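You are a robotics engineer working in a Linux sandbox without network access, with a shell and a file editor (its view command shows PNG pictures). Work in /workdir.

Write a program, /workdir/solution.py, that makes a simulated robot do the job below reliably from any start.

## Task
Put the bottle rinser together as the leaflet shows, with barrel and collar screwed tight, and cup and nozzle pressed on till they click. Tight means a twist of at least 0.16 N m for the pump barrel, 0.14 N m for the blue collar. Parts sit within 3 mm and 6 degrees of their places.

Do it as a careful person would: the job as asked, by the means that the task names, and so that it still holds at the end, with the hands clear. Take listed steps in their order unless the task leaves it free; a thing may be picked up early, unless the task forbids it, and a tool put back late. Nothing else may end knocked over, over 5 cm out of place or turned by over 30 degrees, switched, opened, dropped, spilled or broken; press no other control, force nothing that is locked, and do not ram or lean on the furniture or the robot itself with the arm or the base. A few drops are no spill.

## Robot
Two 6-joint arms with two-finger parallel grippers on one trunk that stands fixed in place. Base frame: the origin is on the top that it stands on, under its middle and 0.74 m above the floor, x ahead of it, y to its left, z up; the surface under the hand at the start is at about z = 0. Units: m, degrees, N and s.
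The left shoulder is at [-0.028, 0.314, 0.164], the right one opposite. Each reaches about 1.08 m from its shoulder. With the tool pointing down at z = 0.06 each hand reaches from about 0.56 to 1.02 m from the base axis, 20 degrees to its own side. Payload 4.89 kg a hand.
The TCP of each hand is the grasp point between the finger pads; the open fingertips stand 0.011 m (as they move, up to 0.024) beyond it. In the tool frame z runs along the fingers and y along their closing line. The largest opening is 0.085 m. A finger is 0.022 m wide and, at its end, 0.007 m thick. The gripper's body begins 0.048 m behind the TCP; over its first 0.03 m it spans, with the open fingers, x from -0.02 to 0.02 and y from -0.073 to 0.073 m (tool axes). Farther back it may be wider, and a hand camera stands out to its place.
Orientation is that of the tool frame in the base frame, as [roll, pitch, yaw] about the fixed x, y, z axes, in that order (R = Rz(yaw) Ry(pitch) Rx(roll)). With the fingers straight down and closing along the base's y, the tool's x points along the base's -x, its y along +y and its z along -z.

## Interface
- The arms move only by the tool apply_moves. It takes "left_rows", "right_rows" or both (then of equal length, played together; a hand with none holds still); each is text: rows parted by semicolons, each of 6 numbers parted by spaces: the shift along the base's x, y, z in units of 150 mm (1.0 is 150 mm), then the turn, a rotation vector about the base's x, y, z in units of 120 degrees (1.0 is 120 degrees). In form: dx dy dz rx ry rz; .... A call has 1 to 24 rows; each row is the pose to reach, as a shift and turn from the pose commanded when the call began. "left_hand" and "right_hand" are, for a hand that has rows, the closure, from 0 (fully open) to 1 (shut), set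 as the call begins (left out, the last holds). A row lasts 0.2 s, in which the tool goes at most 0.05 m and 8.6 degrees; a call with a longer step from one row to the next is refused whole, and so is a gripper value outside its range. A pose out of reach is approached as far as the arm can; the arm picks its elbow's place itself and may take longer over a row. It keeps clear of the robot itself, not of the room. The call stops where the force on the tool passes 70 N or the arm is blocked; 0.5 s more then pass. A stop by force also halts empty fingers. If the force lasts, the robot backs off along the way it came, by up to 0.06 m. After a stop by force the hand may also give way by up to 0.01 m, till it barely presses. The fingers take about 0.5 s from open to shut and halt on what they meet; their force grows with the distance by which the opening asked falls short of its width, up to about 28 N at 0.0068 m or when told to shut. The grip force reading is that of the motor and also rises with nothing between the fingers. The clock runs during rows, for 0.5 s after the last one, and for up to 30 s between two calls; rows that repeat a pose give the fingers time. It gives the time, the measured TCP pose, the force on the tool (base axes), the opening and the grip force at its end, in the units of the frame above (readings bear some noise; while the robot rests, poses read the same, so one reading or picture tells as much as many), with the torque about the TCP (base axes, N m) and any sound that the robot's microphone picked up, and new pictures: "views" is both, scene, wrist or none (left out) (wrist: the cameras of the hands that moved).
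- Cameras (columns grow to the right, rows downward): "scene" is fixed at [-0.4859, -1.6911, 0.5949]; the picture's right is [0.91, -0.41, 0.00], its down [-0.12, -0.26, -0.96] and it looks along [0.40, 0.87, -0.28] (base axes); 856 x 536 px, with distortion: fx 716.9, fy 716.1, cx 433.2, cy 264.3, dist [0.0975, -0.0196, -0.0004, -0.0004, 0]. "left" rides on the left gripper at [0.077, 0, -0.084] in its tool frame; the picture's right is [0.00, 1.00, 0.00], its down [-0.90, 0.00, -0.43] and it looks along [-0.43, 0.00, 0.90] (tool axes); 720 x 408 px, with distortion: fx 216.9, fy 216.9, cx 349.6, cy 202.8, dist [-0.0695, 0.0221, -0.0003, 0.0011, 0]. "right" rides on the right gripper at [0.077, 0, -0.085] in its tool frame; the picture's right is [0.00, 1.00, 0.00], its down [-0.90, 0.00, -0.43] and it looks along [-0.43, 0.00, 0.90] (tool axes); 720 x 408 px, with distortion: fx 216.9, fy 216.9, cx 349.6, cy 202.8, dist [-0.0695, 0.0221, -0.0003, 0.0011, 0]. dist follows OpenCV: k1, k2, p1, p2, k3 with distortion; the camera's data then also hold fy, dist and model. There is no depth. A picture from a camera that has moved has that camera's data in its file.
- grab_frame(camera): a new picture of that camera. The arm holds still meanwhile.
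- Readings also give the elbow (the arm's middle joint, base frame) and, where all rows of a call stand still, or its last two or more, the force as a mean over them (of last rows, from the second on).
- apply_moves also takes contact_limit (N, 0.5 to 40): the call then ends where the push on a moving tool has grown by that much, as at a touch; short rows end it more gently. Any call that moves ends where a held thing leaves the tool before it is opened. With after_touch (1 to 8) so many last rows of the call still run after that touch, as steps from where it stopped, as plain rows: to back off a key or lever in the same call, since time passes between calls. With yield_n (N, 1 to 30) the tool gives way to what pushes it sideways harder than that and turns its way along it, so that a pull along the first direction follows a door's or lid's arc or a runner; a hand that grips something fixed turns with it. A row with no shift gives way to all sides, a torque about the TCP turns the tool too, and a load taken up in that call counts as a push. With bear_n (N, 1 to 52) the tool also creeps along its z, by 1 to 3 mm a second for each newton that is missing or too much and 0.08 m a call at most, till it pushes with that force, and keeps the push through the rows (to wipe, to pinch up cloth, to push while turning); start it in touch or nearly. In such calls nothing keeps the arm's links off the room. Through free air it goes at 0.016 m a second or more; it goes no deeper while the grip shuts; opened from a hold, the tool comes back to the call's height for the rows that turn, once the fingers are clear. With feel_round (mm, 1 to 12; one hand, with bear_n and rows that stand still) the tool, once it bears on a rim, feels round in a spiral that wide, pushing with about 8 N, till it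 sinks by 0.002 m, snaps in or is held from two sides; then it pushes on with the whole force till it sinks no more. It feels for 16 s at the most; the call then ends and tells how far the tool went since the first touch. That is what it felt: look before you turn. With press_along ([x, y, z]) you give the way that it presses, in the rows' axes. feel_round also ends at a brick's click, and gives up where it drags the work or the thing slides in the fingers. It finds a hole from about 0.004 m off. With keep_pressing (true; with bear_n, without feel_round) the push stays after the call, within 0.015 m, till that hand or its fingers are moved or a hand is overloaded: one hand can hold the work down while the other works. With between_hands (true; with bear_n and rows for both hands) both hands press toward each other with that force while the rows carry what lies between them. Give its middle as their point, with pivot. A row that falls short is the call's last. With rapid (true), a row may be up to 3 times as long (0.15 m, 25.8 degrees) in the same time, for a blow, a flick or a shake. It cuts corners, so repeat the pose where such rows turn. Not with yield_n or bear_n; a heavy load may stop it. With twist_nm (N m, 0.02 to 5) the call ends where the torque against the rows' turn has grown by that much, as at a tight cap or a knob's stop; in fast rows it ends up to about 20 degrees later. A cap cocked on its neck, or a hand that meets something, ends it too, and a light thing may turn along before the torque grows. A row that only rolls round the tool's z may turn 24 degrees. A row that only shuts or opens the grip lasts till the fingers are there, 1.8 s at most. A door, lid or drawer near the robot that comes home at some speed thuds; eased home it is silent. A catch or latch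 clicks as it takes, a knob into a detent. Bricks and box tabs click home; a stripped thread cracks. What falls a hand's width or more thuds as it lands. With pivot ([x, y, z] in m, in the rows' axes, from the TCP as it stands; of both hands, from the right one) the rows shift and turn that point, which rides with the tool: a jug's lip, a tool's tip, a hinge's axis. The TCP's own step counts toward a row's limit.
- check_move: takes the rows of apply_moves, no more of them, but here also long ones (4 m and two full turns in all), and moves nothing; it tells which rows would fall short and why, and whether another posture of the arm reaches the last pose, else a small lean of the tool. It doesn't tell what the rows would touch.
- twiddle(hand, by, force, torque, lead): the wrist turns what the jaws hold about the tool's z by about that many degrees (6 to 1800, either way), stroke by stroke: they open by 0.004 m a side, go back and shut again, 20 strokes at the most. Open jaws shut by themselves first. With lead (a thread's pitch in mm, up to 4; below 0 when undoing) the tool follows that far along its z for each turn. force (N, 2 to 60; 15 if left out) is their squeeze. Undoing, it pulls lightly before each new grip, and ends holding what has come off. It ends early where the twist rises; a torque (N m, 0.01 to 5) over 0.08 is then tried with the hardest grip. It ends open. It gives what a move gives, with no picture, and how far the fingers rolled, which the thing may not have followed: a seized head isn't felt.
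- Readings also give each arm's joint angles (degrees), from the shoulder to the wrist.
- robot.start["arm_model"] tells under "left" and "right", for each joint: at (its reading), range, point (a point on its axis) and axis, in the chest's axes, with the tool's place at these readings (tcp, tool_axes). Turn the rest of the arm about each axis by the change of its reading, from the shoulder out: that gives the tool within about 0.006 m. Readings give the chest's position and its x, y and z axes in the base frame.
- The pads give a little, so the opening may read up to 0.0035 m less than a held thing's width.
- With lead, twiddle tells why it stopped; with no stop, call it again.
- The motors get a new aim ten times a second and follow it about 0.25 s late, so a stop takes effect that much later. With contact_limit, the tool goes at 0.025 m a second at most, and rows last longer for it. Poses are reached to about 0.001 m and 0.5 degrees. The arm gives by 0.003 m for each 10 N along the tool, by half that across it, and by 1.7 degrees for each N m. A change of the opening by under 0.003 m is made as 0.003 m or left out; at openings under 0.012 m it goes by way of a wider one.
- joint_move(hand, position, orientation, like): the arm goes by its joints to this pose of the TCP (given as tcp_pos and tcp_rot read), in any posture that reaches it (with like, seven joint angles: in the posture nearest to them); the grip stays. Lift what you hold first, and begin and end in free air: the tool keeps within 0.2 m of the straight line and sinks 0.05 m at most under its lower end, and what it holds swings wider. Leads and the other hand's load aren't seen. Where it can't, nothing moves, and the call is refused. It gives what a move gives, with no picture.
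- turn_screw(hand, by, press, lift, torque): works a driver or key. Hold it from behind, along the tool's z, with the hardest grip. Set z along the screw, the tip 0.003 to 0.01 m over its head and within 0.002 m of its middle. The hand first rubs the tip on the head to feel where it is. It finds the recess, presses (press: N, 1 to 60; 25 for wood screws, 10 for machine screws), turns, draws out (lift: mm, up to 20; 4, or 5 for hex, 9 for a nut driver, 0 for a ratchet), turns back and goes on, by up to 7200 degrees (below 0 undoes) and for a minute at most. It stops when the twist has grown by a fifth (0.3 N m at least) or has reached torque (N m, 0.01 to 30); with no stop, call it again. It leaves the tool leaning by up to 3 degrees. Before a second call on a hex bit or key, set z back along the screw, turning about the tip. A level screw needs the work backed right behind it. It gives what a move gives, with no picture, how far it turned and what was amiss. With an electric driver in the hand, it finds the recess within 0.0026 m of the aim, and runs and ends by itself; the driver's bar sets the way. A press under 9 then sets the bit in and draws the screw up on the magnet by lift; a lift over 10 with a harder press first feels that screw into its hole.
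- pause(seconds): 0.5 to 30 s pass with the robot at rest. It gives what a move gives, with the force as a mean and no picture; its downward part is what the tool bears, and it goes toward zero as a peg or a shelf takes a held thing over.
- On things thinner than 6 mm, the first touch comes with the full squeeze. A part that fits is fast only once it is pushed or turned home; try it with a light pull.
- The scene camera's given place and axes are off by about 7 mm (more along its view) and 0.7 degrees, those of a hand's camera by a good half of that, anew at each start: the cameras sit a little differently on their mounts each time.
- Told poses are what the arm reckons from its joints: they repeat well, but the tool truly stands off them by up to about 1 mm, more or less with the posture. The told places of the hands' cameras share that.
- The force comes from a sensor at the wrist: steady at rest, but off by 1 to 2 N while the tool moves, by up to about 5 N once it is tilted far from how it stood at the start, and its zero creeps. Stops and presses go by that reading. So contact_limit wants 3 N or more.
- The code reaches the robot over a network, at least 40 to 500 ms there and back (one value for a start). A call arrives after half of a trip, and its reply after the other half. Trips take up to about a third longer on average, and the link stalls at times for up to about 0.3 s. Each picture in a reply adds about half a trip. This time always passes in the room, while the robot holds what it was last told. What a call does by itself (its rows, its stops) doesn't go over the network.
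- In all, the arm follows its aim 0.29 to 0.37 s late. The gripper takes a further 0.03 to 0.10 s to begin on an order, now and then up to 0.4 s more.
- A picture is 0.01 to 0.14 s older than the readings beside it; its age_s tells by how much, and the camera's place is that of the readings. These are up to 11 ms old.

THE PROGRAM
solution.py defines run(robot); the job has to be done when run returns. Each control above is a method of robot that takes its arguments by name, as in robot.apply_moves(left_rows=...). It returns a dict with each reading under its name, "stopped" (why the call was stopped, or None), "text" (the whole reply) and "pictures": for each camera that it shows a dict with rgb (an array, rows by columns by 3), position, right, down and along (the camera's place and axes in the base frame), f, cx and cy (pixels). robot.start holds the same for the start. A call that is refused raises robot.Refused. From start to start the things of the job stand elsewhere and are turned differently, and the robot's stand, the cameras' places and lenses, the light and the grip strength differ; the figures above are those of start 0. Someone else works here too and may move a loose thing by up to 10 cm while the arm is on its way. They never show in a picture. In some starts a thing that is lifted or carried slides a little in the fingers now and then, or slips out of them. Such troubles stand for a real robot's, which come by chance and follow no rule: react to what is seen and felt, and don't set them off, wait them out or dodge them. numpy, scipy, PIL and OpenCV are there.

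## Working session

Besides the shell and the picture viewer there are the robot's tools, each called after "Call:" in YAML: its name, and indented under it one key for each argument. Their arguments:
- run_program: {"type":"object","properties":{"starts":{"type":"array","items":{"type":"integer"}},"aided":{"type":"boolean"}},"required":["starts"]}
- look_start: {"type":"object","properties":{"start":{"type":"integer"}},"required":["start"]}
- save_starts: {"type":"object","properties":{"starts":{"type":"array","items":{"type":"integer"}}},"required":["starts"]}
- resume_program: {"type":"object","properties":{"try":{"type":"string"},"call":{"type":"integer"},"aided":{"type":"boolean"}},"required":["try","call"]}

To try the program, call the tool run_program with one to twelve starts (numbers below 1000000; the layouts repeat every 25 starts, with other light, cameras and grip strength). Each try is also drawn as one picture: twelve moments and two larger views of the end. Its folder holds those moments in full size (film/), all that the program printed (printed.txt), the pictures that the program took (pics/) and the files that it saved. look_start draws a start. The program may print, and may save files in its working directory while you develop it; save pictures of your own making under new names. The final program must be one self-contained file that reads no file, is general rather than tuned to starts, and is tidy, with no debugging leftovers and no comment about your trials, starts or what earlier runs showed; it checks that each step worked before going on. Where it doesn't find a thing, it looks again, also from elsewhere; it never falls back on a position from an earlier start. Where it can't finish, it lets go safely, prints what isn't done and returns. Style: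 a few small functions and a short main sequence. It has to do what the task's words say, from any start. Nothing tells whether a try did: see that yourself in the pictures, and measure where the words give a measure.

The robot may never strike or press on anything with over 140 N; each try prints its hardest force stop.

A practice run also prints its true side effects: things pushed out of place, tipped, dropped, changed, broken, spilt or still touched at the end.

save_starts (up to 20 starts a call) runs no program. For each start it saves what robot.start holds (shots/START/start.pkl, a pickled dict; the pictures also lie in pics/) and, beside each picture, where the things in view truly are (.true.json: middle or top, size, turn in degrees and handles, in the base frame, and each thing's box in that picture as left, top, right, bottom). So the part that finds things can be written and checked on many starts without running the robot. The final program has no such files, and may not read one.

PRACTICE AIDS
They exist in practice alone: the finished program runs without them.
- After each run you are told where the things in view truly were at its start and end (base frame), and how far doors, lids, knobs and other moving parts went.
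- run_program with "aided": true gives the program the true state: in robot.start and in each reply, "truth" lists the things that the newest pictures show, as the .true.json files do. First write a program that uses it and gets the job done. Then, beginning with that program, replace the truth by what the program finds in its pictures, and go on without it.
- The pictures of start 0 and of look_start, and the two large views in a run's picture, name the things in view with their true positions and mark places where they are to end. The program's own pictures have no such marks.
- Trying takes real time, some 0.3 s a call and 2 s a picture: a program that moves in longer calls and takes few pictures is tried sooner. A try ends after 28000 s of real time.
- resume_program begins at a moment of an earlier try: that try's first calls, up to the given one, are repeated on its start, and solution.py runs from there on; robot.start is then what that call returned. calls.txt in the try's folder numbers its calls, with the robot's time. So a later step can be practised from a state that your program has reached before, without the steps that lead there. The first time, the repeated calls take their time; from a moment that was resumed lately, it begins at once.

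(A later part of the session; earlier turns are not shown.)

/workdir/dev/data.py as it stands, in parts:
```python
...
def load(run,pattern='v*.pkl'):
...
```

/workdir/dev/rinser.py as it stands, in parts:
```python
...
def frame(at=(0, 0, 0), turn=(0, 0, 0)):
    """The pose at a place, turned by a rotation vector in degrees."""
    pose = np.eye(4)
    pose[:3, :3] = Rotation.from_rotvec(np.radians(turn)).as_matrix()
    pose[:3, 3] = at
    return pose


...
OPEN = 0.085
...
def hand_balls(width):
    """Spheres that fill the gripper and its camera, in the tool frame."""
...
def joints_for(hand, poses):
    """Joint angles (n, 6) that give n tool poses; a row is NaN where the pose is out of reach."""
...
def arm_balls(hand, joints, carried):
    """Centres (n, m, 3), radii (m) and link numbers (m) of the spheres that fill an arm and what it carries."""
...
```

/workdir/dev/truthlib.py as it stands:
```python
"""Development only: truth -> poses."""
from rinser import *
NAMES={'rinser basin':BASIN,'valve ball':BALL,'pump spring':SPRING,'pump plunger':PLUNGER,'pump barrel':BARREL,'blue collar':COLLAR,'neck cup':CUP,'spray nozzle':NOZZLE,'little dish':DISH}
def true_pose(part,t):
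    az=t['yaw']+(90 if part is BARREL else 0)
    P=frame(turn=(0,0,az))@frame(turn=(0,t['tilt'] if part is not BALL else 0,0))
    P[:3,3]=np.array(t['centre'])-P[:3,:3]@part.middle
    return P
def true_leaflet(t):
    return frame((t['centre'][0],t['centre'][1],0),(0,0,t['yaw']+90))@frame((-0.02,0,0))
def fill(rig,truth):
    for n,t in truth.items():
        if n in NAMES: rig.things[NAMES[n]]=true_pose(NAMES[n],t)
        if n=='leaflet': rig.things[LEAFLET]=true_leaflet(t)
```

```bash
cd /workdir; cat dev/wrapper.py dev/data.py; for s in 50 52 53; do echo "=== $s"; grep -v '^      ' runs/015_start$s/log.txt | cut -c1-220; done
```

```text
import sys
sys.path.insert(0,'/workdir/dev')
import rinser
from rec import logged
_init=rinser.Rig.__init__
def init(s,robot): _init(s,robot); robot.rig=s
rinser.Rig.__init__=init
def run(robot): logged(rinser.run,robot)
"""Development only: load recorded pictures."""
import glob,pickle,os,rinser as M,numpy as np,cv2
from truthlib import *
class _R: pass
def load(run,pattern='v*.pkl'):
    run=run if run.startswith('/') else '/workdir/runs/'+run
    s=int(run.split('start')[-1])
    first=sorted(glob.glob(run+'/v00[12]_*_.pkl'))
    r=_R()
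    if first:
        recs=[pickle.load(open(f,'rb')) for f in first]
        r.start=dict(recs[0]['read'],pictures={x['cam']:x for x in recs})
    else: r.start=pickle.load(open(f'/workdir/shots/{s}/start.pkl','rb'))
    rig=M.Rig(r); pics=[]
    for f in sorted(glob.glob(run+'/'+pattern)):
        rec=pickle.load(open(f,'rb'))
        if rec.get('cam') not in M.HANDS: continue
        st=rec.get('state')
        if st:
            import copy; rig=copy.copy(rig); N={t.name:t for t in M.THINGS}
            rig.things={N[k]:v for k,v in st['things'].items()}; rig.mounts=st['mounts']; rig.fitted=[N[k] for k in st['fitted']]
            rig.held={h:M.Grip(h,N[n],ih,ih,w,w) for h,(n,ih,w) in st['held'].items()}
        rig.reading=rec['read']; p=M.Picture(rig,rec['cam'],rec['rgb']); p.tag=rec.get('tag',os.path.basename(f)[5:-4]); p.truth=rec['truth']; p.fresh=rec.get('fresh'); p.file=f; p.raw=rec['rgb']; p.read=rec['read']; p.call=rec.get('call'); pics.append(p)
    return rig,pics
def overlay(p,thing,pose,scale=5,half=40,col=(0,255,255),img=None):
    c=p.project(place(pose,thing.middle)); x0,y0=int(c[0])-half,int(c[1])-half
    src=p.raw[:,:,::-1] if img is None else img
    A=np.array([[scale,0,-x0*scale],[0,scale,-y0*scale]],float)
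    im=cv2.warpAffine(np.ascontiguousarray(src),A,(2*half*scale,)*2,flags=cv2.INTER_CUBIC)
    pts,_=thing.edges(place(inverse(pose),p.camera[:3,3])); w=place(pose,pts); w=w[p.shows(w,but=thing)]
    for u,v in (p.project(w)-(x0,y0))*scale: cv2.circle(im,(int(round(u)),int(round(v))),1,col,-1)
    return im
def tile(ims,cols,out):
    ims=[cv2.resize(i,ims[0].shape[1::-1],interpolation=cv2.INTER_AREA) for i in ims]
    while len(ims)%cols: ims.append(ims[0]*0)
    cv2.imwrite(out,np.vstack([np.hstack(ims[i:i+cols]) for i in range(0,len(ims),cols)]))
=== 50
spot leaflet 0.58 [ 0.413 -0.288  0.132]
spot basin 0.41 [ 0.056 -0.179  0.026]
calib left 6 [-0.0011  0.0014 -0.0012  0.0426  0.4921  0.2756 -0.0074 -0.0031] 0.88580656
calib right 6 [ 1.400e-03  8.000e-04 -6.200e-03 -3.102e-01 -3.004e-01 -1.172e-01
 -1.000e-04 -0.000e+00] 0.87987757
spot leaflet 0.65 [ 0.411 -0.289  0.132]
spot cup 0.86 [ 0.22  -0.347  0.018]
spot collar 0.71 [ 0.26  -0.552  0.01 ]
spot nozzle 0.01 [-0.054 -0.461  0.008]
spot ball 0.88 [0.147 0.007 0.008]
spot barrel 0.74 [0.173 0.241 0.017]
spot plunger 0.79 [0.096 0.022 0.041]
spot spring 0.55 [ 0.274 -0.22   0.03 ]
spot dish 0.22 [0.11  0.12  0.003]
spot nozzle 0.49 [-0.054 -0.462  0.008]
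move nozzle right ['left', 'right'] slant 55 0.076 (array([ 0.201, -0.099,  0.01 ]), 94)
review nozzle 0 0.8 [ 0.9 -0.3  0. ] 94
Trying again: the fingers did not close on the nozzle.
move nozzle right ['left', 'right'] slant 55 0.076 (array([ 0.201, -0.099,  0.01 ]), 94)
review nozzle 0 0.78 [-0.   0.2  0. ] 94
Trying again: the fingers did not close on the nozzle.
move nozzle right ['left', 'right'] slant 55 0.076 (array([ 0.201, -0.099,  0.01 ]), 94)
review nozzle 0 0.78 [ 0.  -0.1  0. ] 94
Trying again: the fingers did not close on the nozzle.
move nozzle right ['left', 'right'] slant 55 0.076 (array([ 0.205, -0.073,  0.01 ]), 94)
review nozzle 0 0.81 [-0.2  0.   0. ] 94
Trying again: the fingers did not close on the nozzle.
move nozzle right ['left', 'right'] slant 55 0.076 (array([ 0.205, -0.073,  0.01 ]), 94)
review nozzle 0 0.79 [ 0.2  0.1 -0. ] 94
Trying again: the fingers did not close on the nozzle.
move nozzle right ['left', 'right'] slant 55 0.076 (array([ 0.201, -0.099,  0.01 ]), 94)
review nozzle 0 0.8 [0. 0. 0.] 94
Trying again: the fingers did not close on the nozzle.
move nozzle right ['left', 'right'] slant 55 0.076 (array([ 0.205, -0.073,  0.01 ]), 94)
review nozzle 0 0.8 [ 0.  -0.1  0. ] 94
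Trying again: the fingers did not close on the nozzle.
Stopped: the nozzle could not be fitted. Not fitted: barrel, ball, spring, plunger, collar, cup, nozzle.
=== 52
spot leaflet 0.49 [ 0.514 -0.19   0.132]
spot basin 0.63 [ 0.196 -0.028  0.026]
calib left 6 [-0.0019  0.0012  0.0055 -0.222   0.2247  0.0996 -0.0005  0.0034] 0.79287094
calib right 6 [ 3.000e-03  3.100e-03  6.000e-04 -2.808e-01  1.399e-01  2.470e-02
  2.000e-04 -1.000e-04] 0.91920066
spot leaflet 0.64 [ 0.52  -0.193  0.132]
spot cup 0.84 [ 0.265 -0.176  0.018]
spot collar 0.84 [ 0.346 -0.164  0.01 ]
spot nozzle 0.83 [0.37  0.033 0.008]
spot ball 0.7 [0.253 0.214 0.008]
spot barrel 0.71 [0.14  0.147 0.017]
spot plunger 0.83 [0.238 0.145 0.041]
spot spring 0.37 [0.423 0.317 0.03 ]
spot dish 0.29 [0.211 0.318 0.004]
move nozzle right ['left', 'right'] slant 45 0.038 (array([0.365, 0.12 , 0.   ]), 0)
review basin 0 0.48 [-0.2 -0.1 -0. ] 0
review nozzle 0 0.82 [-0.1  0.1  0. ] 94
grip nozzle [1.02 0.55 0.58 0.78 0.76 0.89 0.39 0.8  0.26 0.33 0.25] -0.8 [-0.1  0.   0.2]
set down nozzle [-0.3 -0.1  0.3]
move nozzle right ['left', 'right'] slant 0 0.038 None
move cup right ['left', 'right'] slant 0 0.074 None
move collar right ['left', 'right'] slant 0 0.069 None
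move plunger right ['left', 'right'] slant 0 0.036 None
move spring right ['left', 'right'] slant 0 0.048 None
move ball right ['left', 'right'] slant 0 0.04 None
review basin 0 0.27 [-0.1 -1.9  0. ] 0
review basin 0.13 0.27 [-0.2 -1.9  0. ] 0
review ball 0 0.85 [-0.3  0.1  0. ] 0
review plunger 0 0.47 [-2.8 -6.4 -0. ] 0
review barrel 0 0.37 [ -9.9 -13.   -0. ] 90
review barrel 0.13 0.27 [-0. -0.  0.] 90
Trying again: the barrel is not where it seemed to be.
spot barrel 0.58 [0.139 0.147 0.017]
review ball 0 0.78 [-0.3 -0.3 -0. ] 0
review plunger 0 0.81 [2.9 6.5 0. ] 0
review barrel 0 0.69 [ 0.8 -0.1 -0. ] 90
review basin 0 0.27 [ 0.1 -0.4  0. ] 0
review basin 0.13 0.33 [6.3 4.4 0. ] 0
review ball 0 0.85 [0.3 0.7 0. ] 0
review plunger 0 0.48 [-2.7 -5.4  0. ] 0
review barrel 0 0.23 [ 0.5 -6.8  0. ] 90
review barrel 0.13 0.29 [ 0.7  1.1 -0. ] 90
Trying again: the barrel is not where it seemed to be.
spot barrel 0.61 [0.14  0.146 0.017]
review ball 0 0.78 [-0.3 -0.6  0. ] 0
review plunger 0 0.81 [2.8 5.3 0. ] 0
review barrel 0 0.7 [0.5 0.6 0. ] 90
review basin 0 0.27 [-0.  -1.1  0. ] 0
review basin 0.13 0.03 [ 11.  -48.7   0. ] 0
review ball 0 0.82 [0.4 0.2 0. ] 0
review plunger 0 0.49 [-2.9 -6.5  0. ] 0
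review barrel 0 0.31 [0.4 0.1 0. ] 90
review barrel 0.13 0.31 [0.4 0.2 0. ] 90
Trying again: the barrel is not where it seemed to be.
spot barrel 0.59 [0.14  0.146 0.017]
review ball 0 0.79 [-0.  -0.4  0. ] 0
review plunger 0 0.76 [3.1 6.5 0. ] 0
review barrel 0 0.68 [0.8 0.6 0. ] 90
review basin 0 0.29 [-0.1 -1.4  0. ] 0
review basin 0.13 0.31 [ 5.  -6.4  0. ] 0
review ball 0 0.86 [-0.3  0.2 -0. ] 0
review plunger 0 0.47 [-3.1 -6.   0. ] 0
review barrel 0 0.32 [-4.7 -9.7  0. ] 90
review barrel 0.13 0.15 [-0.1  0.6  0. ] 90
Trying again: the barrel is not where it seemed to be.
spot barrel 0.59 [0.139 0.146 0.017]
review ball 0 0.77 [-0.3  0.2  0. ] 0
review plunger 0 0.78 [2.8 6.2 0. ] 0
review barrel 0 0.71 [1.1 0.8 0. ] 90
review basin 0 0.27 [-0.3 -1.8  0. ] 0
review basin 0.13 0.27 [-0.1 -1.9  0. ] 0
review ball 0 0.84 [ 0.4 -0.5  0. ] 0
review plunger 0 0.5 [-2.8 -6.9  0. ] 0
review barrel 0 0.13 [ -0.2 -12.9   0. ] 90
review barrel 0.13 0.29 [-0.1  0.4  0. ] 90
Trying again: the barrel is not where it seemed to be.
spot barrel 0.58 [0.14  0.146 0.017]
review ball 0 0.79 [-0.3  0.6  0. ] 0
review plunger 0 0.79 [2.7 6.9 0. ] 0
review barrel 0 0.68 [0.6 0.8 0. ] 90
review basin 0 0.25 [-0.5 -1.1  0. ] 0
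review basin 0.13 0.27 [-0.4 -1.7  0. ] 0
review ball 0 0.82 [ 0.1 -0.3  0. ] 0
review plunger 0 0.49 [-2.9 -6.6 -0. ] 0
review barrel 0 0.29 [-0.1  0.4  0. ] 90
review barrel 0.13 0.29 [-0.   0.4  0. ] 90
Trying again: the barrel is not where it seemed to be.
spot barrel 0.58 [0.14  0.146 0.017]
review ball 0 0.76 [-0.2  0.7  0. ] 0
review plunger 0 0.8 [2.9 6.9 0. ] 0
review barrel 0 0.69 [0.5 0.6 0. ] 90
review basin 0 0.28 [ 0.1 -1.1  0. ] 0
review basin 0.13 0.28 [ 0.1 -1.   0. ] 0
review ball 0 0.84 [ 0.5 -0.7  0. ] 0
review plunger 0 0.5 [-2.7 -6.9  0. ] 0
review barrel 0 0.29 [ 0.4 -0.3  0. ] 90
review barrel 0.13 0.29 [ 0.5 -0.3  0. ] 90
Trying again: the barrel is not where it seemed to be.
Stopped: the barrel could not be fitted. Not fitted: barrel, ball, spring, plunger, collar, cup, nozzle.
=== 53
spot leaflet 0.44 [ 0.529 -0.338  0.132]
spot basin 0.62 [ 0.247 -0.172  0.026]
calib left 6 [ 0.0014  0.0038 -0.0029  0.0399  1.016   0.4544 -0.0048  0.0048] 0.9000355
calib right 6 [-0.0025 -0.0018 -0.0006  0.2218 -0.1525 -0.0351  0.0008 -0.0008] 0.8149111
spot leaflet 0.66 [ 0.529 -0.339  0.132]
spot cup 0.8 [ 0.354 -0.422  0.018]
spot collar 0.8 [ 0.241 -0.471  0.01 ]
spot nozzle 0.76 [ 0.246 -0.382  0.008]
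spot ball 0.86 [0.14  0.006 0.008]
spot barrel 0.82 [0.28  0.056 0.017]
spot plunger 0.81 [ 0.44  -0.067  0.041]
spot spring 0.67 [0.209 0.275 0.03 ]
spot dish 0.28 [0.21  0.118 0.004]
move nozzle left ['left', 'right'] slant 45 0.038 (array([0.47, 0.05, 0.  ]), 0)
review cup 0 0.82 [-0.2 -0.9  0. ] 0
review collar 0 0.78 [-0.7 -0.4  0. ] 0
review nozzle 0 0.86 [-0.7 -0.1  0. ] 94
grip nozzle [0.93 0.6  0.49 0.82 0.38 0.8  0.42 0.41 0.36 0.39 0.35] -0.8 [-0.1 -0.   0.1]
set down nozzle [ 0.3 -0.4  0. ]
move nozzle left ['left', 'right'] slant 0 0.038 None
move cup left ['left', 'right'] slant 0 0.074 None
move collar left ['left', 'right'] slant 33 0.069 (array([0.4  , 0.155, 0.   ]), 0)
review cup 0 0.85 [-0.7  0.2 -0. ] 0
review collar 0 0.76 [-0.9  0.6 -0. ] 0
grip collar [1.07 0.22 0.33 0.39 0.25 0.92 0.26 0.38 0.24 0.31 0.32] 0.3 [-0.8 -0.   0.3]
set down collar [ 0.2  0.2 -0.4]
move collar left ['left', 'right'] slant 0 0.069 None
move plunger left ['left', 'right'] slant 0 0.036 None
move spring left ['left', 'right'] slant 0 0.048 None
move ball left ['left', 'right'] slant 0 0.04 None
Trying again: the left arm did not arrive: None.
Trying again: the left arm did not arrive: None.
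Trying again: the left arm did not arrive: None.
Trying again: the left arm did not arrive: None.
Trying again: the left arm did not arrive: None.
Trying again: the left arm did not arrive: None.
Trying again: the left arm did not arrive: None.
Stopped: the barrel could not be fitted. Not fitted: barrel, ball, spring, plunger, collar, cup, nozzle.
```

```bash
cd /workdir; for s in 56 67 58; do echo "=== $s"; grep -v '^      ' runs/015_start$s/log.txt | cut -c1-200; done
```

```text
=== 56
spot leaflet 0.37 [ 0.576 -0.36   0.133]
spot basin 0.69 [0.574 0.033 0.026]
calib left 6 [-0.0006  0.0016 -0.0004  0.0074  0.0482  0.0719  0.0005 -0.0002] 0.8801022
calib right 6 [-1.200e-03 -0.000e+00 -1.000e-04 -3.698e-01  1.068e-01  2.790e-02
 -2.000e-04 -0.000e+00] 0.85607564
spot leaflet 0.28 [ 0.568 -0.392  0.132]
spot cup 0.78 [ 0.379 -0.205  0.018]
spot collar 0.76 [ 0.129 -0.166  0.01 ]
spot nozzle 0.68 [ 0.271 -0.38   0.008]
spot ball 0.86 [0.428 0.028 0.008]
spot barrel 0.62 [0.143 0.155 0.017]
spot plunger 0.6 [0.339 0.311 0.041]
spot spring 0.49 [0.188 0.251 0.03 ]
spot dish 0.15 [0.31  0.22  0.004]
move nozzle right ['left', 'right'] slant 45 0.038 (array([0.457, 0.203, 0.01 ]), 94)
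review nozzle 0 0.85 [-0.5 -0.9  0. ] 94
grip nozzle [0.76 0.54 0.56 0.38 0.63 0.61 0.44 0.52 0.4  0.52 0.38] 1.6 [-1.1  0.   0.4]
set down nozzle [-0.1  0.4 -0.9]
move nozzle left ['left', 'right'] slant 45 0.038 (array([0.47 , 0.225, 0.   ]), 0)
review basin 0 0.6 [0.7 0.2 0. ] 0
review nozzle 0 0.88 [-0.9  0.2 -0. ] 94
grip nozzle [0.88 0.54 0.59 0.78 0.46 0.75 0.37 0.72 0.3  0.3  0.23] -1.4 [0.  0.  0.4]
set down nozzle [ 0.  -0.5  0.4]
move nozzle left ['left', 'right'] slant 0 0.038 None
move cup left ['left', 'right'] slant 0 0.074 None
move collar left ['left', 'right'] slant 0 0.069 None
move plunger left ['left', 'right'] slant 0 0.036 None
move spring left ['left', 'right'] slant 0 0.048 None
move ball left ['left', 'right'] slant 0 0.04 None
review spring 0 0.59 [-1.8  1.1  0. ] 0
review barrel 0 0.7 [-6.1  6.   0. ] 90
face 0.56 1.24
move barrel left ['left', 'right'] slant 45 0.058 (array([ 0.33 , -0.055, -0.   ]), 0)
review spring 0 0.66 [ 0.7 -0.1  0. ] 0
review barrel 0 0.85 [ 5.4 -5.6  0. ] 90
grip barrel [0.84 0.39 0.34 0.49 0.5  0.63 0.48 0.67 0.51 0.27 0.28] -0.1 [0.  0.  0.1]
set down barrel [-0.1  0.3  0.5]
move barrel left ['left', 'right'] slant 0 0.058 None
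move barrel left ['left', 'right'] slant 0 0.058 None
review ball 0 0.87 [-0.9  0.4  0. ] 0
review barrel 0 0.86 [-0.5 -0.3  0.3] 180
face 0.9 0.03
Trying again: no hand can get at the barrel.
Trying again: no hand can get at the barrel.
Trying again: no hand can get at the barrel.
Trying again: no hand can get at the barrel.
Trying again: no hand can get at the barrel.
Trying again: no hand can get at the barrel.
Trying again: no hand can get at the barrel.
Stopped: the barrel could not be fitted. Not fitted: barrel, ball, spring, plunger, collar, cup, nozzle.
=== 67
spot leaflet 0.54 [ 0.395 -0.288  0.132]
spot basin 0.63 [0.207 0.012 0.026]
calib left 6 [ 5.000e-03 -1.000e-04 -8.200e-03 -4.235e-01  1.287e-01  1.150e-02
 -3.100e-03 -1.100e-03] 0.87848437
calib right 6 [ 2.900e-03  3.000e-03 -5.700e-03 -7.600e-02  2.332e-01  1.020e-01
 -0.000e+00 -1.000e-04] 0.75733775
spot leaflet 0.61 [ 0.402 -0.274  0.133]
spot cup 0.8 [ 0.229 -0.282  0.018]
spot collar 0.85 [ 0.134 -0.147  0.01 ]
spot nozzle 0.63 [ 0.093 -0.281  0.008]
spot ball 0.69 [-0.048  0.079  0.008]
spot barrel 0.81 [0.246 0.196 0.017]
spot plunger 0.78 [0.112 0.157 0.041]
spot spring 0.62 [ 0.235 -0.139  0.03 ]
spot dish 0.22 [0.112 0.219 0.003]
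move nozzle right ['left', 'right'] slant 33 0.038 (array([0.376, 0.094, 0.01 ]), 94)
review cup 0 0.82 [-0.6 -0.3 -0. ] 0
review nozzle 0 0.77 [1.  0.4 0. ] 94
grip nozzle [0.63 0.35 0.39 0.28 0.38 0.49 0.47 0.44 0.39 0.27 0.21] 1.2 [-0.2  0.   0.1]
set down nozzle [ 0.2  0.1 -0.1]
move nozzle left ['left', 'right'] slant 45 0.038 (array([0.4  , 0.085, 0.   ]), 0)
Trying again: the left arm did not arrive: stopped in row 20 (left hand): the arm was blocked; the commanded pose is now the measured one.
move nozzle left ['left', 'right'] slant 45 0.038 (array([0.4  , 0.085, 0.   ]), 0)
Trying again: the left arm did not arrive: stopped in row 2 (left hand): the arm was blocked; the commanded pose is now the measured one.
move nozzle left ['left', 'right'] slant 45 0.038 (array([0.4  , 0.085, 0.   ]), 0)
Trying again: the left arm did not arrive: stopped in row 3 (left hand): the arm was blocked; the commanded pose is now the measured one.
move nozzle left ['left', 'right'] slant 45 0.038 (array([0.4  , 0.085, 0.   ]), 0)
Trying again: the left arm did not arrive: stopped in row 2 (left hand): the arm was blocked; the commanded pose is now the measured one.
move nozzle left ['left', 'right'] slant 45 0.038 (array([0.4  , 0.085, 0.   ]), 0)
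Trying again: the left arm did not arrive: stopped in row 2 (left hand): the arm was blocked; the commanded pose is now the measured one.
move nozzle left ['left', 'right'] slant 45 0.038 (array([0.4  , 0.085, 0.   ]), 0)
Trying again: the left arm did not arrive: stopped in row 2 (left hand): the arm was blocked; the commanded pose is now the measured one.
move nozzle left ['left', 'right'] slant 45 0.038 (array([0.4  , 0.085, 0.   ]), 0)
Trying again: the left arm did not arrive: stopped in row 2 (left hand): the arm was blocked; the commanded pose is now the measured one.
Stopped: the nozzle could not be fitted. Not fitted: barrel, ball, spring, plunger, collar, cup, nozzle.
=== 58
spot leaflet 0.35 [ 0.57  -0.459  0.132]
spot basin 0.68 [ 0.384 -0.114  0.026]
calib left 6 [-0.0027 -0.0024  0.0025 -0.1213 -0.0344 -0.0317  0.0013 -0.0015] 0.9145626
calib right 6 [ 3.200e-03 -2.400e-03  1.700e-03 -7.630e-02  1.424e-01  1.890e-02
 -3.000e-04 -1.000e-04] 0.7967204
spot leaflet 0.5 [ 0.576 -0.473  0.132]
spot cup 0.73 [ 0.309 -0.543  0.018]
spot collar 0.82 [ 0.382 -0.368  0.01 ]
spot nozzle 0.79 [ 0.391 -0.293  0.008]
spot ball 0.88 [0.374 0.027 0.008]
spot barrel 0.73 [ 0.267 -0.297  0.017]
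spot plunger 0.7 [ 0.249 -0.08   0.041]
spot spring 0.52 [0.279 0.051 0.03 ]
spot dish 0.27 [ 0.522 -0.263  0.004]
move nozzle right ['left', 'right'] slant 45 0.038 (array([0.505, 0.05 , 0.   ]), 0)
review basin 0 0.64 [-1.1 -7.  -0. ] 0
review collar 0 0.82 [ 1.3 -0.4  0. ] 0
review barrel 0 0.44 [ 1.8 -0.9  0. ] 90
review barrel 0.13 0.44 [ 1.8 -0.9 -0. ] 90
review nozzle 0 0.76 [ 1.2 -0.1 -0. ] 94
grip nozzle [0.92 0.46 0.52 0.79 0.74 0.77 0.37 0.64 0.29 0.19 0.21] -0.9 [0.  0.  1.8]
set down nozzle [0.2 0.2 1. ]
move nozzle right ['left', 'right'] slant 0 0.038 None
move cup right ['left', 'right'] slant 0 0.074 None
move collar right ['left', 'right'] slant 0 0.069 None
move plunger right ['left', 'right'] slant 0 0.036 None
move spring right ['left', 'right'] slant 0 0.048 None
move ball right ['left', 'right'] slant 0 0.04 None
review collar 0 0.75 [-0.2 -2.  -0. ] 0
review barrel 0 0.56 [ 1.2 -1.8 -0. ] 90
face 0.56 0.28
move barrel right ['left', 'right'] slant 33 0.058 (array([0.421, 0.118, 0.017]), 90)
review collar 0 0.77 [0.5 1.1 0. ] 0
review barrel 0 0.9 [0.1 0.9 0. ] 90
grip barrel [0.58 0.36 0.31 0.46 0.26 0.46 0.32 0.46 0.47 0.33 0.4 ] 0.3 [ 0.2 -0.   0.4]
set down barrel [ 0.4 -0.   0.5]
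review ball 0 0.67 [-3.4  0.   0. ] 0
review barrel 0 0.51 [-2.1 -0.6  0. ] 90
move barrel right ['left', 'right'] slant 33 0.058 (array([ 0.4  ,  0.155, -0.   ]), 0)
review ball 0 0.82 [1.6 0.9 0. ] 0
review barrel 0 0.78 [ 0.  -0.7  0. ] 90
grip barrel [0.27 0.3  0.27 0.11 0.11 0.2  0.18 0.21 0.18 0.18 0.24] -18.6 [-15.1   0.   17.8]
Trying again: the barrel has slid in the fingers.
grip barrel [0.43 0.33 0.33 0.35 0.33 0.3  0.12 0.21 0.12 0.13 0.11] -0.3 [-2.2 -0.   2.2]
set down barrel [-0.1  0.6  4.6]
move barrel right ['left', 'right'] slant 0 0.058 None
move barrel right ['left', 'right'] slant 0 0.058 None
review ball 0 0.74 [-0. -0.  0.] 0
review barrel 0 0.85 [-11.7  11.6 -25. ] 90
review barrel 0 0.59 [-13.6  11.5   0. ] 90
face 0.58 0.36
move barrel right ['left', 'right'] slant 33 0.058 (array([ 0.4  ,  0.155, -0.   ]), 0)
review barrel 0 0.57 [ 21.3 -18.5   0. ] 90
review ball 0 0.47 [ 0.2 -0.6 -0. ] 0
review barrel 0 0.48 [-7.3  6.9  0. ] 90
move barrel right ['left', 'right'] slant 33 0.058 (array([ 0.4  ,  0.155, -0.   ]), 0)
review barrel 0 0.72 [-1.1  0.1  0. ] 90
face 0.79 2.81
grip barrel [0.73 0.2  0.19 0.24 0.24 0.56 0.49 0.38 0.26 0.26 0.17] 1.6 [0.2 0.  2.8]
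set down barrel [-0.3  0.2  2.1]
move barrel right ['left', 'right'] slant 0 0.058 None
review ball 0 0.84 [-0.1 -0.1  0. ] 0
review barrel 0 0.63 [ 2.9 -1.1  0.3] 180
face 0.89 3.02
review basin 0 0.71 [1.6 6.8 0. ] 0
review basin 0 0.7 [-0.6  0.5  0. ] 0
grip barrel [0.58 0.37 0.22 0.34 0.37 0.53 0.49 0.38 0.33 0.24 0.25] 0.2 [0.6 0.  2. ]
lowered barrel True 4.8
lowered barrel True 4.7
lowered barrel True 4.3
lowered barrel True 4.1
Trying again: the barrel does not go in.
grip barrel [0.82 0.32 0.19 0.36 0.26 0.66 0.57 0.39 0.42 0.34 0.33] -0.7 [0.6 0.  1.8]
set down barrel [ 1.7  0.  21.8]
move barrel right ['left', 'right'] slant 0 0.058 None
review ball 0 0.72 [-0.3  0.5  0. ] 0
review barrel 0 0 None None
review barrel 0.13 0 None None
spot barrel 0 None
spot barrel 0 None
spot barrel 0 None
Trying again: the barrel is nowhere to be seen.
spot barrel 0 None
spot barrel 0 None
spot barrel -0.11 [ 0.651 -0.257  0.017]
Trying again: the barrel is nowhere to be seen.
spot barrel 0 None
spot barrel 0 None
spot barrel -0.14 [ 0.643 -0.257  0.017]
Trying again: the barrel is nowhere to be seen.
spot barrel 0 None
spot barrel 0 None
spot barrel 0 None
Trying again: the barrel is nowhere to be seen.
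spot barrel 0 None
spot barrel -0.17 [ 0.575 -0.26   0.017]
spot barrel -0.08 [ 0.645 -0.257  0.017]
Trying again: the barrel is nowhere to be seen.
spot barrel 0 None
spot barrel -0.18 [ 0.59  -0.26   0.017]
spot barrel -0.07 [ 0.639 -0.257  0.017]
Trying again: the barrel is nowhere to be seen.
Stopped: the barrel could not be fitted. Not fitted: barrel, ball, spring, plunger, collar, cup, nozzle.
```

```bash
cd /workdir; cat dev/rec.py; grep -n 'move nozzle' runs/015_start50/log.txt | head -3; awk '/^move nozzle/{c++} c==1' runs/015_start50/log.txt | cut -c1-260 | head -40; ls runs/015_start50 | head -60
```

```text
"""Development only: wraps the robot, keeps every picture with readings and truth."""
import pickle, numpy as np, time
class Recorder:
    def __init__(s, robot, verbose=True):
        s._r=robot; s.start=robot.start; s.last=robot.start; s.truth={}; s.n=0; s.tag=''; s.calls=0; s.verbose=verbose
        s._note(robot.start,'start')
    def _note(s,d,name):
        if 'left_tcp_pos' in d: s.last=d
        t=d.get('truth'); fresh={}
        if t:
            for th in (t['things'] if isinstance(t,dict) else t):
                if th['name']!='leaflet' or abs(th['centre'][1])<.62: fresh.setdefault(th['name'],th)
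            s.truth.update(fresh)
        for cam,p in (d.get('pictures') or {}).items():
            if cam=='scene': continue
            rec=dict(p); rec.update(cam=cam,truth=dict(s.truth),fresh=fresh,tag=s.tag,call=s.calls,
                read={k:v for k,v in s.last.items() if k not in('pictures','truth','arm_model','text')})
            rig=s.__dict__.get('rig')
            if rig: rec['state']=dict(things={k.name:v for k,v in rig.things.items()},held={h:(g.part.name,g.in_hand,g.width) for h,g in rig.held.items()},mounts=dict(rig.mounts),fitted=[p.name for p in rig.fitted])
            if s.verbose: print(f'      [v{s.n+1:03d} #{s.calls}]')
            s.n+=1; pickle.dump(rec,open(f'v{s.n:03d}_{cam[0]}_{s.tag}.pkl','wb'))
        return d
    def __getattr__(s,name):
        f=getattr(s._r,name)
        if name=='Refused' or not callable(f): return f
        def call(**kw):
            s.calls+=1
            d=f(**kw)
            if s.verbose and name!='grab_frame':
                opts={k:(round(v,3) if isinstance(v,float) else v) for k,v in kw.items() if not k.endswith('_rows') and k!='views'}
                h='left' if 'left_rows' in kw else 'right'
                if (opts or d.get('stopped')) and 'left_tcp_pos' in d:
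                    heard=[l for l in d['text'].split('\n') if 'heard' in l or 'felt' in l or 'feel' in l]
                    print(f"      #{s.calls} t={d['t']} {h[0]} {opts} pos={d[h+'_tcp_pos']} rot={d[h+'_tcp_rot']} F={d[h+'_wrist_force']} T={d[h+'_ft_torque']} w={d[h+'_width']} {heard or ''} {(d.get('stopped') or '')[:100]}")
                elif 'heard' in d['text']:
                    print(f"      #{s.calls} t={d['t']}",[l for l in d['text'].split('\n') if 'heard' in l])
            return s._note(d,name)
        return call

import contextlib, traceback
def logged(work,robot):
    with open('log.txt','w',buffering=1) as f, contextlib.redirect_stdout(f):
        try: work(Recorder(robot))
        except Exception: traceback.print_exc(file=f); bad=True
        else: bad=False
    if bad: print('CRASH (see log)')
44:move nozzle right ['left', 'right'] slant 55 0.076 (array([ 0.201, -0.099,  0.01 ]), 94)
53:move nozzle right ['left', 'right'] slant 55 0.076 (array([ 0.201, -0.099,  0.01 ]), 94)
62:move nozzle right ['left', 'right'] slant 55 0.076 (array([ 0.201, -0.099,  0.01 ]), 94)
move nozzle right ['left', 'right'] slant 55 0.076 (array([ 0.201, -0.099,  0.01 ]), 94)
      #79 t=238.2 r {'right_hand': 0.106} pos=[-0.1228, -0.4373, 0.0683] rot=[179.7, -55.1, -19.6] F=[0.5, -1.9, -2.7] T=[0.1, -0.29, 0.17] w=0.076  
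      [v029 #81]
      [v030 #83]
review nozzle 0 0.8 [ 0.9 -0.3  0. ] 94
      #85 t=251.9 r {'contact_limit': 5} pos=[-0.0792, -0.4535, 0.037] rot=[179.6, -54.8, -19.5] F=[0.1, -1.9, -2.2] T=[0.12, -0.27, 0.18] w=0.076  
      #87 t=254.3 r {'right_hand': 1.0} pos=[-0.0793, -0.4535, 0.0369] rot=[179.6, -54.8, -19.5] F=[0.2, -1.8, -2.5] T=[0.11, -0.29, 0.16] w=0.0  
      #88 t=255.7 r {'right_hand': 0.106} pos=[-0.0793, -0.4535, 0.0369] rot=[179.6, -54.8, -19.5] F=[0.1, -1.8, -2.3] T=[0.11, -0.28, 0.17] w=0.076  
Trying again: the fingers did not close on the nozzle.
calls.txt
film
film.png
log.txt
pics
printed.txt
solution.py
v001_r_.pkl
v002_l_.pkl
v003_l_.pkl
v004_l_.pkl
v005_l_.pkl
v006_l_.pkl
v007_r_.pkl
v008_r_.pkl
v009_r_.pkl
v010_r_.pkl
v011_l_.pkl
v012_l_.pkl
v013_l_.pkl
v014_l_.pkl
v015_l_.pkl
v016_l_.pkl
v017_r_.pkl
v018_r_.pkl
v019_r_.pkl
v020_r_.pkl
v021_r_.pkl
v022_r_.pkl
v023_l_.pkl
v024_l_.pkl
v025_l_.pkl
v026_r_.pkl
v027_r_.pkl
v028_r_.pkl
v029_r_nozzle.pkl
v030_r_nozzle.pkl
v031_r_nozzle.pkl
v032_r_nozzle.pkl
v033_r_nozzle.pkl
v034_r_nozzle.pkl
v035_r_nozzle.pkl
v036_r_nozzle.pkl
v037_r_nozzle.pkl
v038_r_nozzle.pkl
v039_r_nozzle.pkl
v040_r_nozzle.pkl
v041_r_nozzle.pkl
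v042_r_nozzle.pkl
```

```bash
cd /workdir; awk '/^move ball/{c++} c==1' runs/015_start53/log.txt | cut -c1-300 | head -24; echo; awk '/^move nozzle left/{c++} c==1 || c==2' runs/015_start67/log.txt | cut -c1-300 | head -24
```

```text
move ball left ['left', 'right'] slant 0 0.04 None
Trying again: the left arm did not arrive: None.
Trying again: the left arm did not arrive: None.
Trying again: the left arm did not arrive: None.
Trying again: the left arm did not arrive: None.
Trying again: the left arm did not arrive: None.
Trying again: the left arm did not arrive: None.
Trying again: the left arm did not arrive: None.
Stopped: the barrel could not be fitted. Not fitted: barrel, ball, spring, plunger, collar, cup, nozzle.

move nozzle left ['left', 'right'] slant 45 0.038 (array([0.4  , 0.085, 0.   ]), 0)
      #77 t=204.0 l {} pos=[0.6034, 0.1461, 0.2876] rot=[-175.9, -15.2, 171.0] F=[0.6, 0.7, 0.7] T=[-0.06, 0.09, 0.03] w=0.0852  stopped in row 20 (left hand): the arm was blocked; the commanded pose is now the measured one
Trying again: the left arm did not arrive: stopped in row 20 (left hand): the arm was blocked; the commanded pose is now the measured one.
move nozzle left ['left', 'right'] slant 45 0.038 (array([0.4  , 0.085, 0.   ]), 0)
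      #79 t=206.5 l {} pos=[0.5987, 0.142, 0.2824] rot=[-175.9, -15.9, 170.4] F=[0.8, 0.9, 0.6] T=[-0.07, 0.11, 0.03] w=0.0852  stopped in row 2 (left hand): the arm was blocked; the commanded pose is now the measured one
Trying again: the left arm did not arrive: stopped in row 2 (left hand): the arm was blocked; the commanded pose is now the measured one.
```

```bash
cd /workdir; sed -n '84,86p' runs/015_start50/calls.txt | cut -c1-900; echo; tail -8 runs/015_start53/calls.txt | cut -c1-700; echo; sed -n '74,80p' runs/015_start67/calls.txt | cut -c1-600; cat runs/015_start67/printed.txt; ls runs/015_start67/film
```

```text
84 249.3 s apply_moves
85 251.9 s apply_moves
86 252.8 s apply_moves

115 302.9 s apply_moves
116 304.0 s apply_moves
117 307.2 s apply_moves
118 308.3 s apply_moves
119 311.3 s apply_moves
120 312.4 s apply_moves
121 315.4 s apply_moves
122 316.6 s apply_moves

74 190.8 s apply_moves
75 196.9 s apply_moves
76 199.3 s apply_moves
77 204.0 s apply_moves
78 205.4 s apply_moves
79 206.5 s apply_moves
80 207.9 s apply_moves
00_0s.png
01_15s.png
02_34s.png
03_51s.png
04_63s.png
05_83s.png
06_97s.png
07_119s.png
08_156s.png
09_175s.png
10_208s.png
11_219s.png
```

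View /workdir/runs/015_start67/film.png

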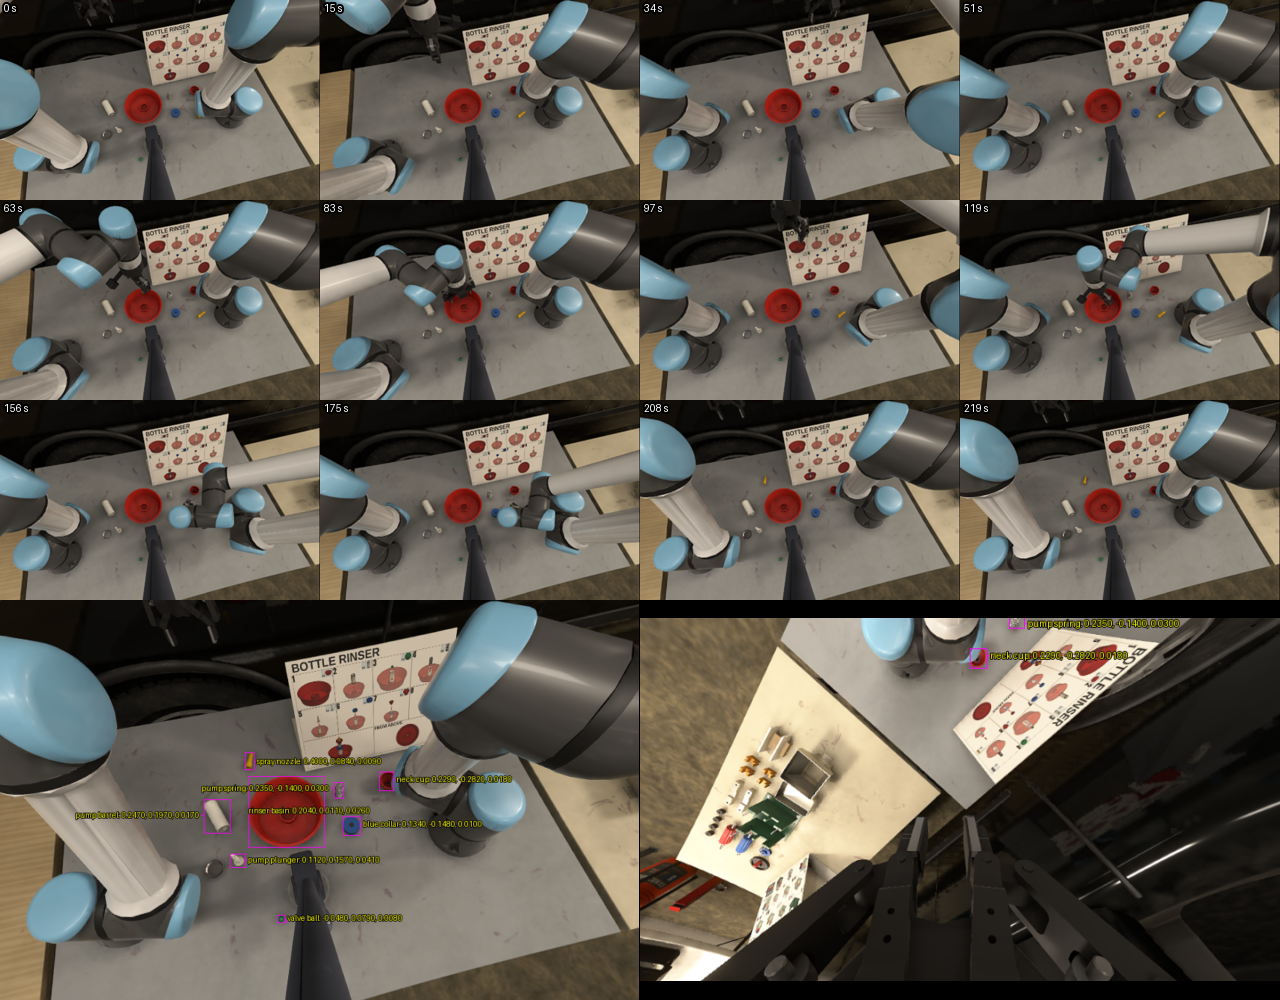

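```bash
cd /workdir/dev; export OMP_NUM_THREADS=1; cat > /tmp/a.py <<'E'
import sys; sys.path.insert(0,'/workdir/dev')
from rinser import *
import json
pose=frame((0.6034,0.1461,0.2876)); pose[:3,:3]=Rotation.from_euler('xyz',[-175.9,-15.2,171.0],degrees=True).as_matrix()
j=joints_for('left',pose); print(j)
c,r,l=arm_balls('left',j,hand_balls(OPEN)); c=c[0]
k=np.argsort(-(c[:,0]+r))[:6]
for i in k: print(l[i],c[i].round(3),r[i],(c[i,0]+r[i]).round(3))
L=json.load(open('layouts.json'))
print(type(L), list(L)[:3] if isinstance(L,dict) else L[0])
E
python /tmp/a.py; cat layouts.py | head -40; ls ../shots | head -40; ls ../shots/17 ../shots/17/pics
```

```text
[[12.03033275 22.46057481 69.05867761 76.54929313 85.11117865  2.93491395]]
4 [0.673 0.154 0.538] 0.045 0.718
4 [0.666 0.153 0.509] 0.045 0.711
4 [0.658 0.152 0.481] 0.045 0.703
5 [0.671 0.143 0.383] 0.027 0.698
4 [0.65  0.151 0.453] 0.045 0.695
5 [0.664 0.143 0.359] 0.027 0.691
<class 'dict'> ['0', '1', '2']
import json,cv2,numpy as np
def layout(s):
    return json.load(open('/workdir/dev/layouts.json'))[str(s)]
if __name__=='__main__':
    tiles=[]
    for s in range(25):
        d=layout(s); im=np.full((290,390,3),255,np.uint8)
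        P=lambda x,y:(int(195-y*280),int(230-x*280))
        for y in(.42,-.42): cv2.circle(im,P(.06,y),int(.076*280),(90,90,90),-1)
        cv2.circle(im,P(0,0),int(.05*280),(0,0,0),-1)
        col={'rinser basin':(0,0,220),'valve ball':(0,160,0),'pump spring':(120,120,120),'pump plunger':(200,0,200),'pump barrel':(200,200,0),'blue collar':(255,0,0),'neck cup':(0,0,150),'spray nozzle':(0,190,255),'little dish':(200,200,200)}
        print(s,[n for n in col if n not in d],[n for n in d if n not in col])
        for n,t in d.items():
            c=t['centre']
            if n=='leaflet':
                b=cv2.boxPoints(((c[0],c[1]),(t['size'][0],t['size'][1]),t['yaw']))
                cv2.polylines(im,[np.array([P(*p) for p in b])],True,(0,0,0))
            elif n in col:
                if t['tilt']>45:
                    a=np.radians(t['yaw']+(85 if n=='pump barrel' else 0));h=t['size'][2]/2
                    cv2.line(im,P(c[0]-h*np.cos(a),c[1]-h*np.sin(a)),P(c[0]+h*np.cos(a),c[1]+h*np.sin(a)),col[n],int(t['size'][0]*280))
                else: cv2.circle(im,P(*c[:2]),max(2,int(t['size'][0]*140)),col[n],-1)
        cv2.putText(im,str(s),(5,20),0,.7,(0,0,0),2); cv2.rectangle(im,(0,0),(389,289),(0,0,0))
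        tiles.append(im)
    cv2.imwrite('/tmp/lay.png',np.vstack([np.hstack(tiles[i*5:i*5+5]) for i in range(5)]))
0
1
10
11
12
13
14
15
16
17
18
19
2
20
21
22
23
24
3
4
5
6
7
8
9
../shots/17:
pics
start.pkl

../shots/17/pics:
000_left.json
000_left.png
000_left.true.json
000_right.json
000_right.png
000_right.true.json
000_scene.json
000_scene.png
000_scene.true.json
```

```bash
cd /workdir/dev; export OMP_NUM_THREADS=1; cat > /tmp/a.py <<'E'
import cv2,json,numpy as np
L=json.load(open('layouts.json'))
t=[]
for s in range(25):
    im=cv2.imread(f'../shots/{s}/pics/000_scene.png'); im=cv2.resize(im,(400,250),interpolation=cv2.INTER_AREA)
    lf=L[str(s)].get('leaflet'); 
    cv2.putText(im,f"{s} {lf['centre'][0]:.2f} {lf['yaw']}",(5,20),0,.6,(0,255,255),2); t.append(im)
cv2.imwrite('/tmp/sc.png',np.vstack([np.hstack(t[i*5:i*5+5]) for i in range(5)]))
E
python /tmp/a.py
```

```text
(no output)
```

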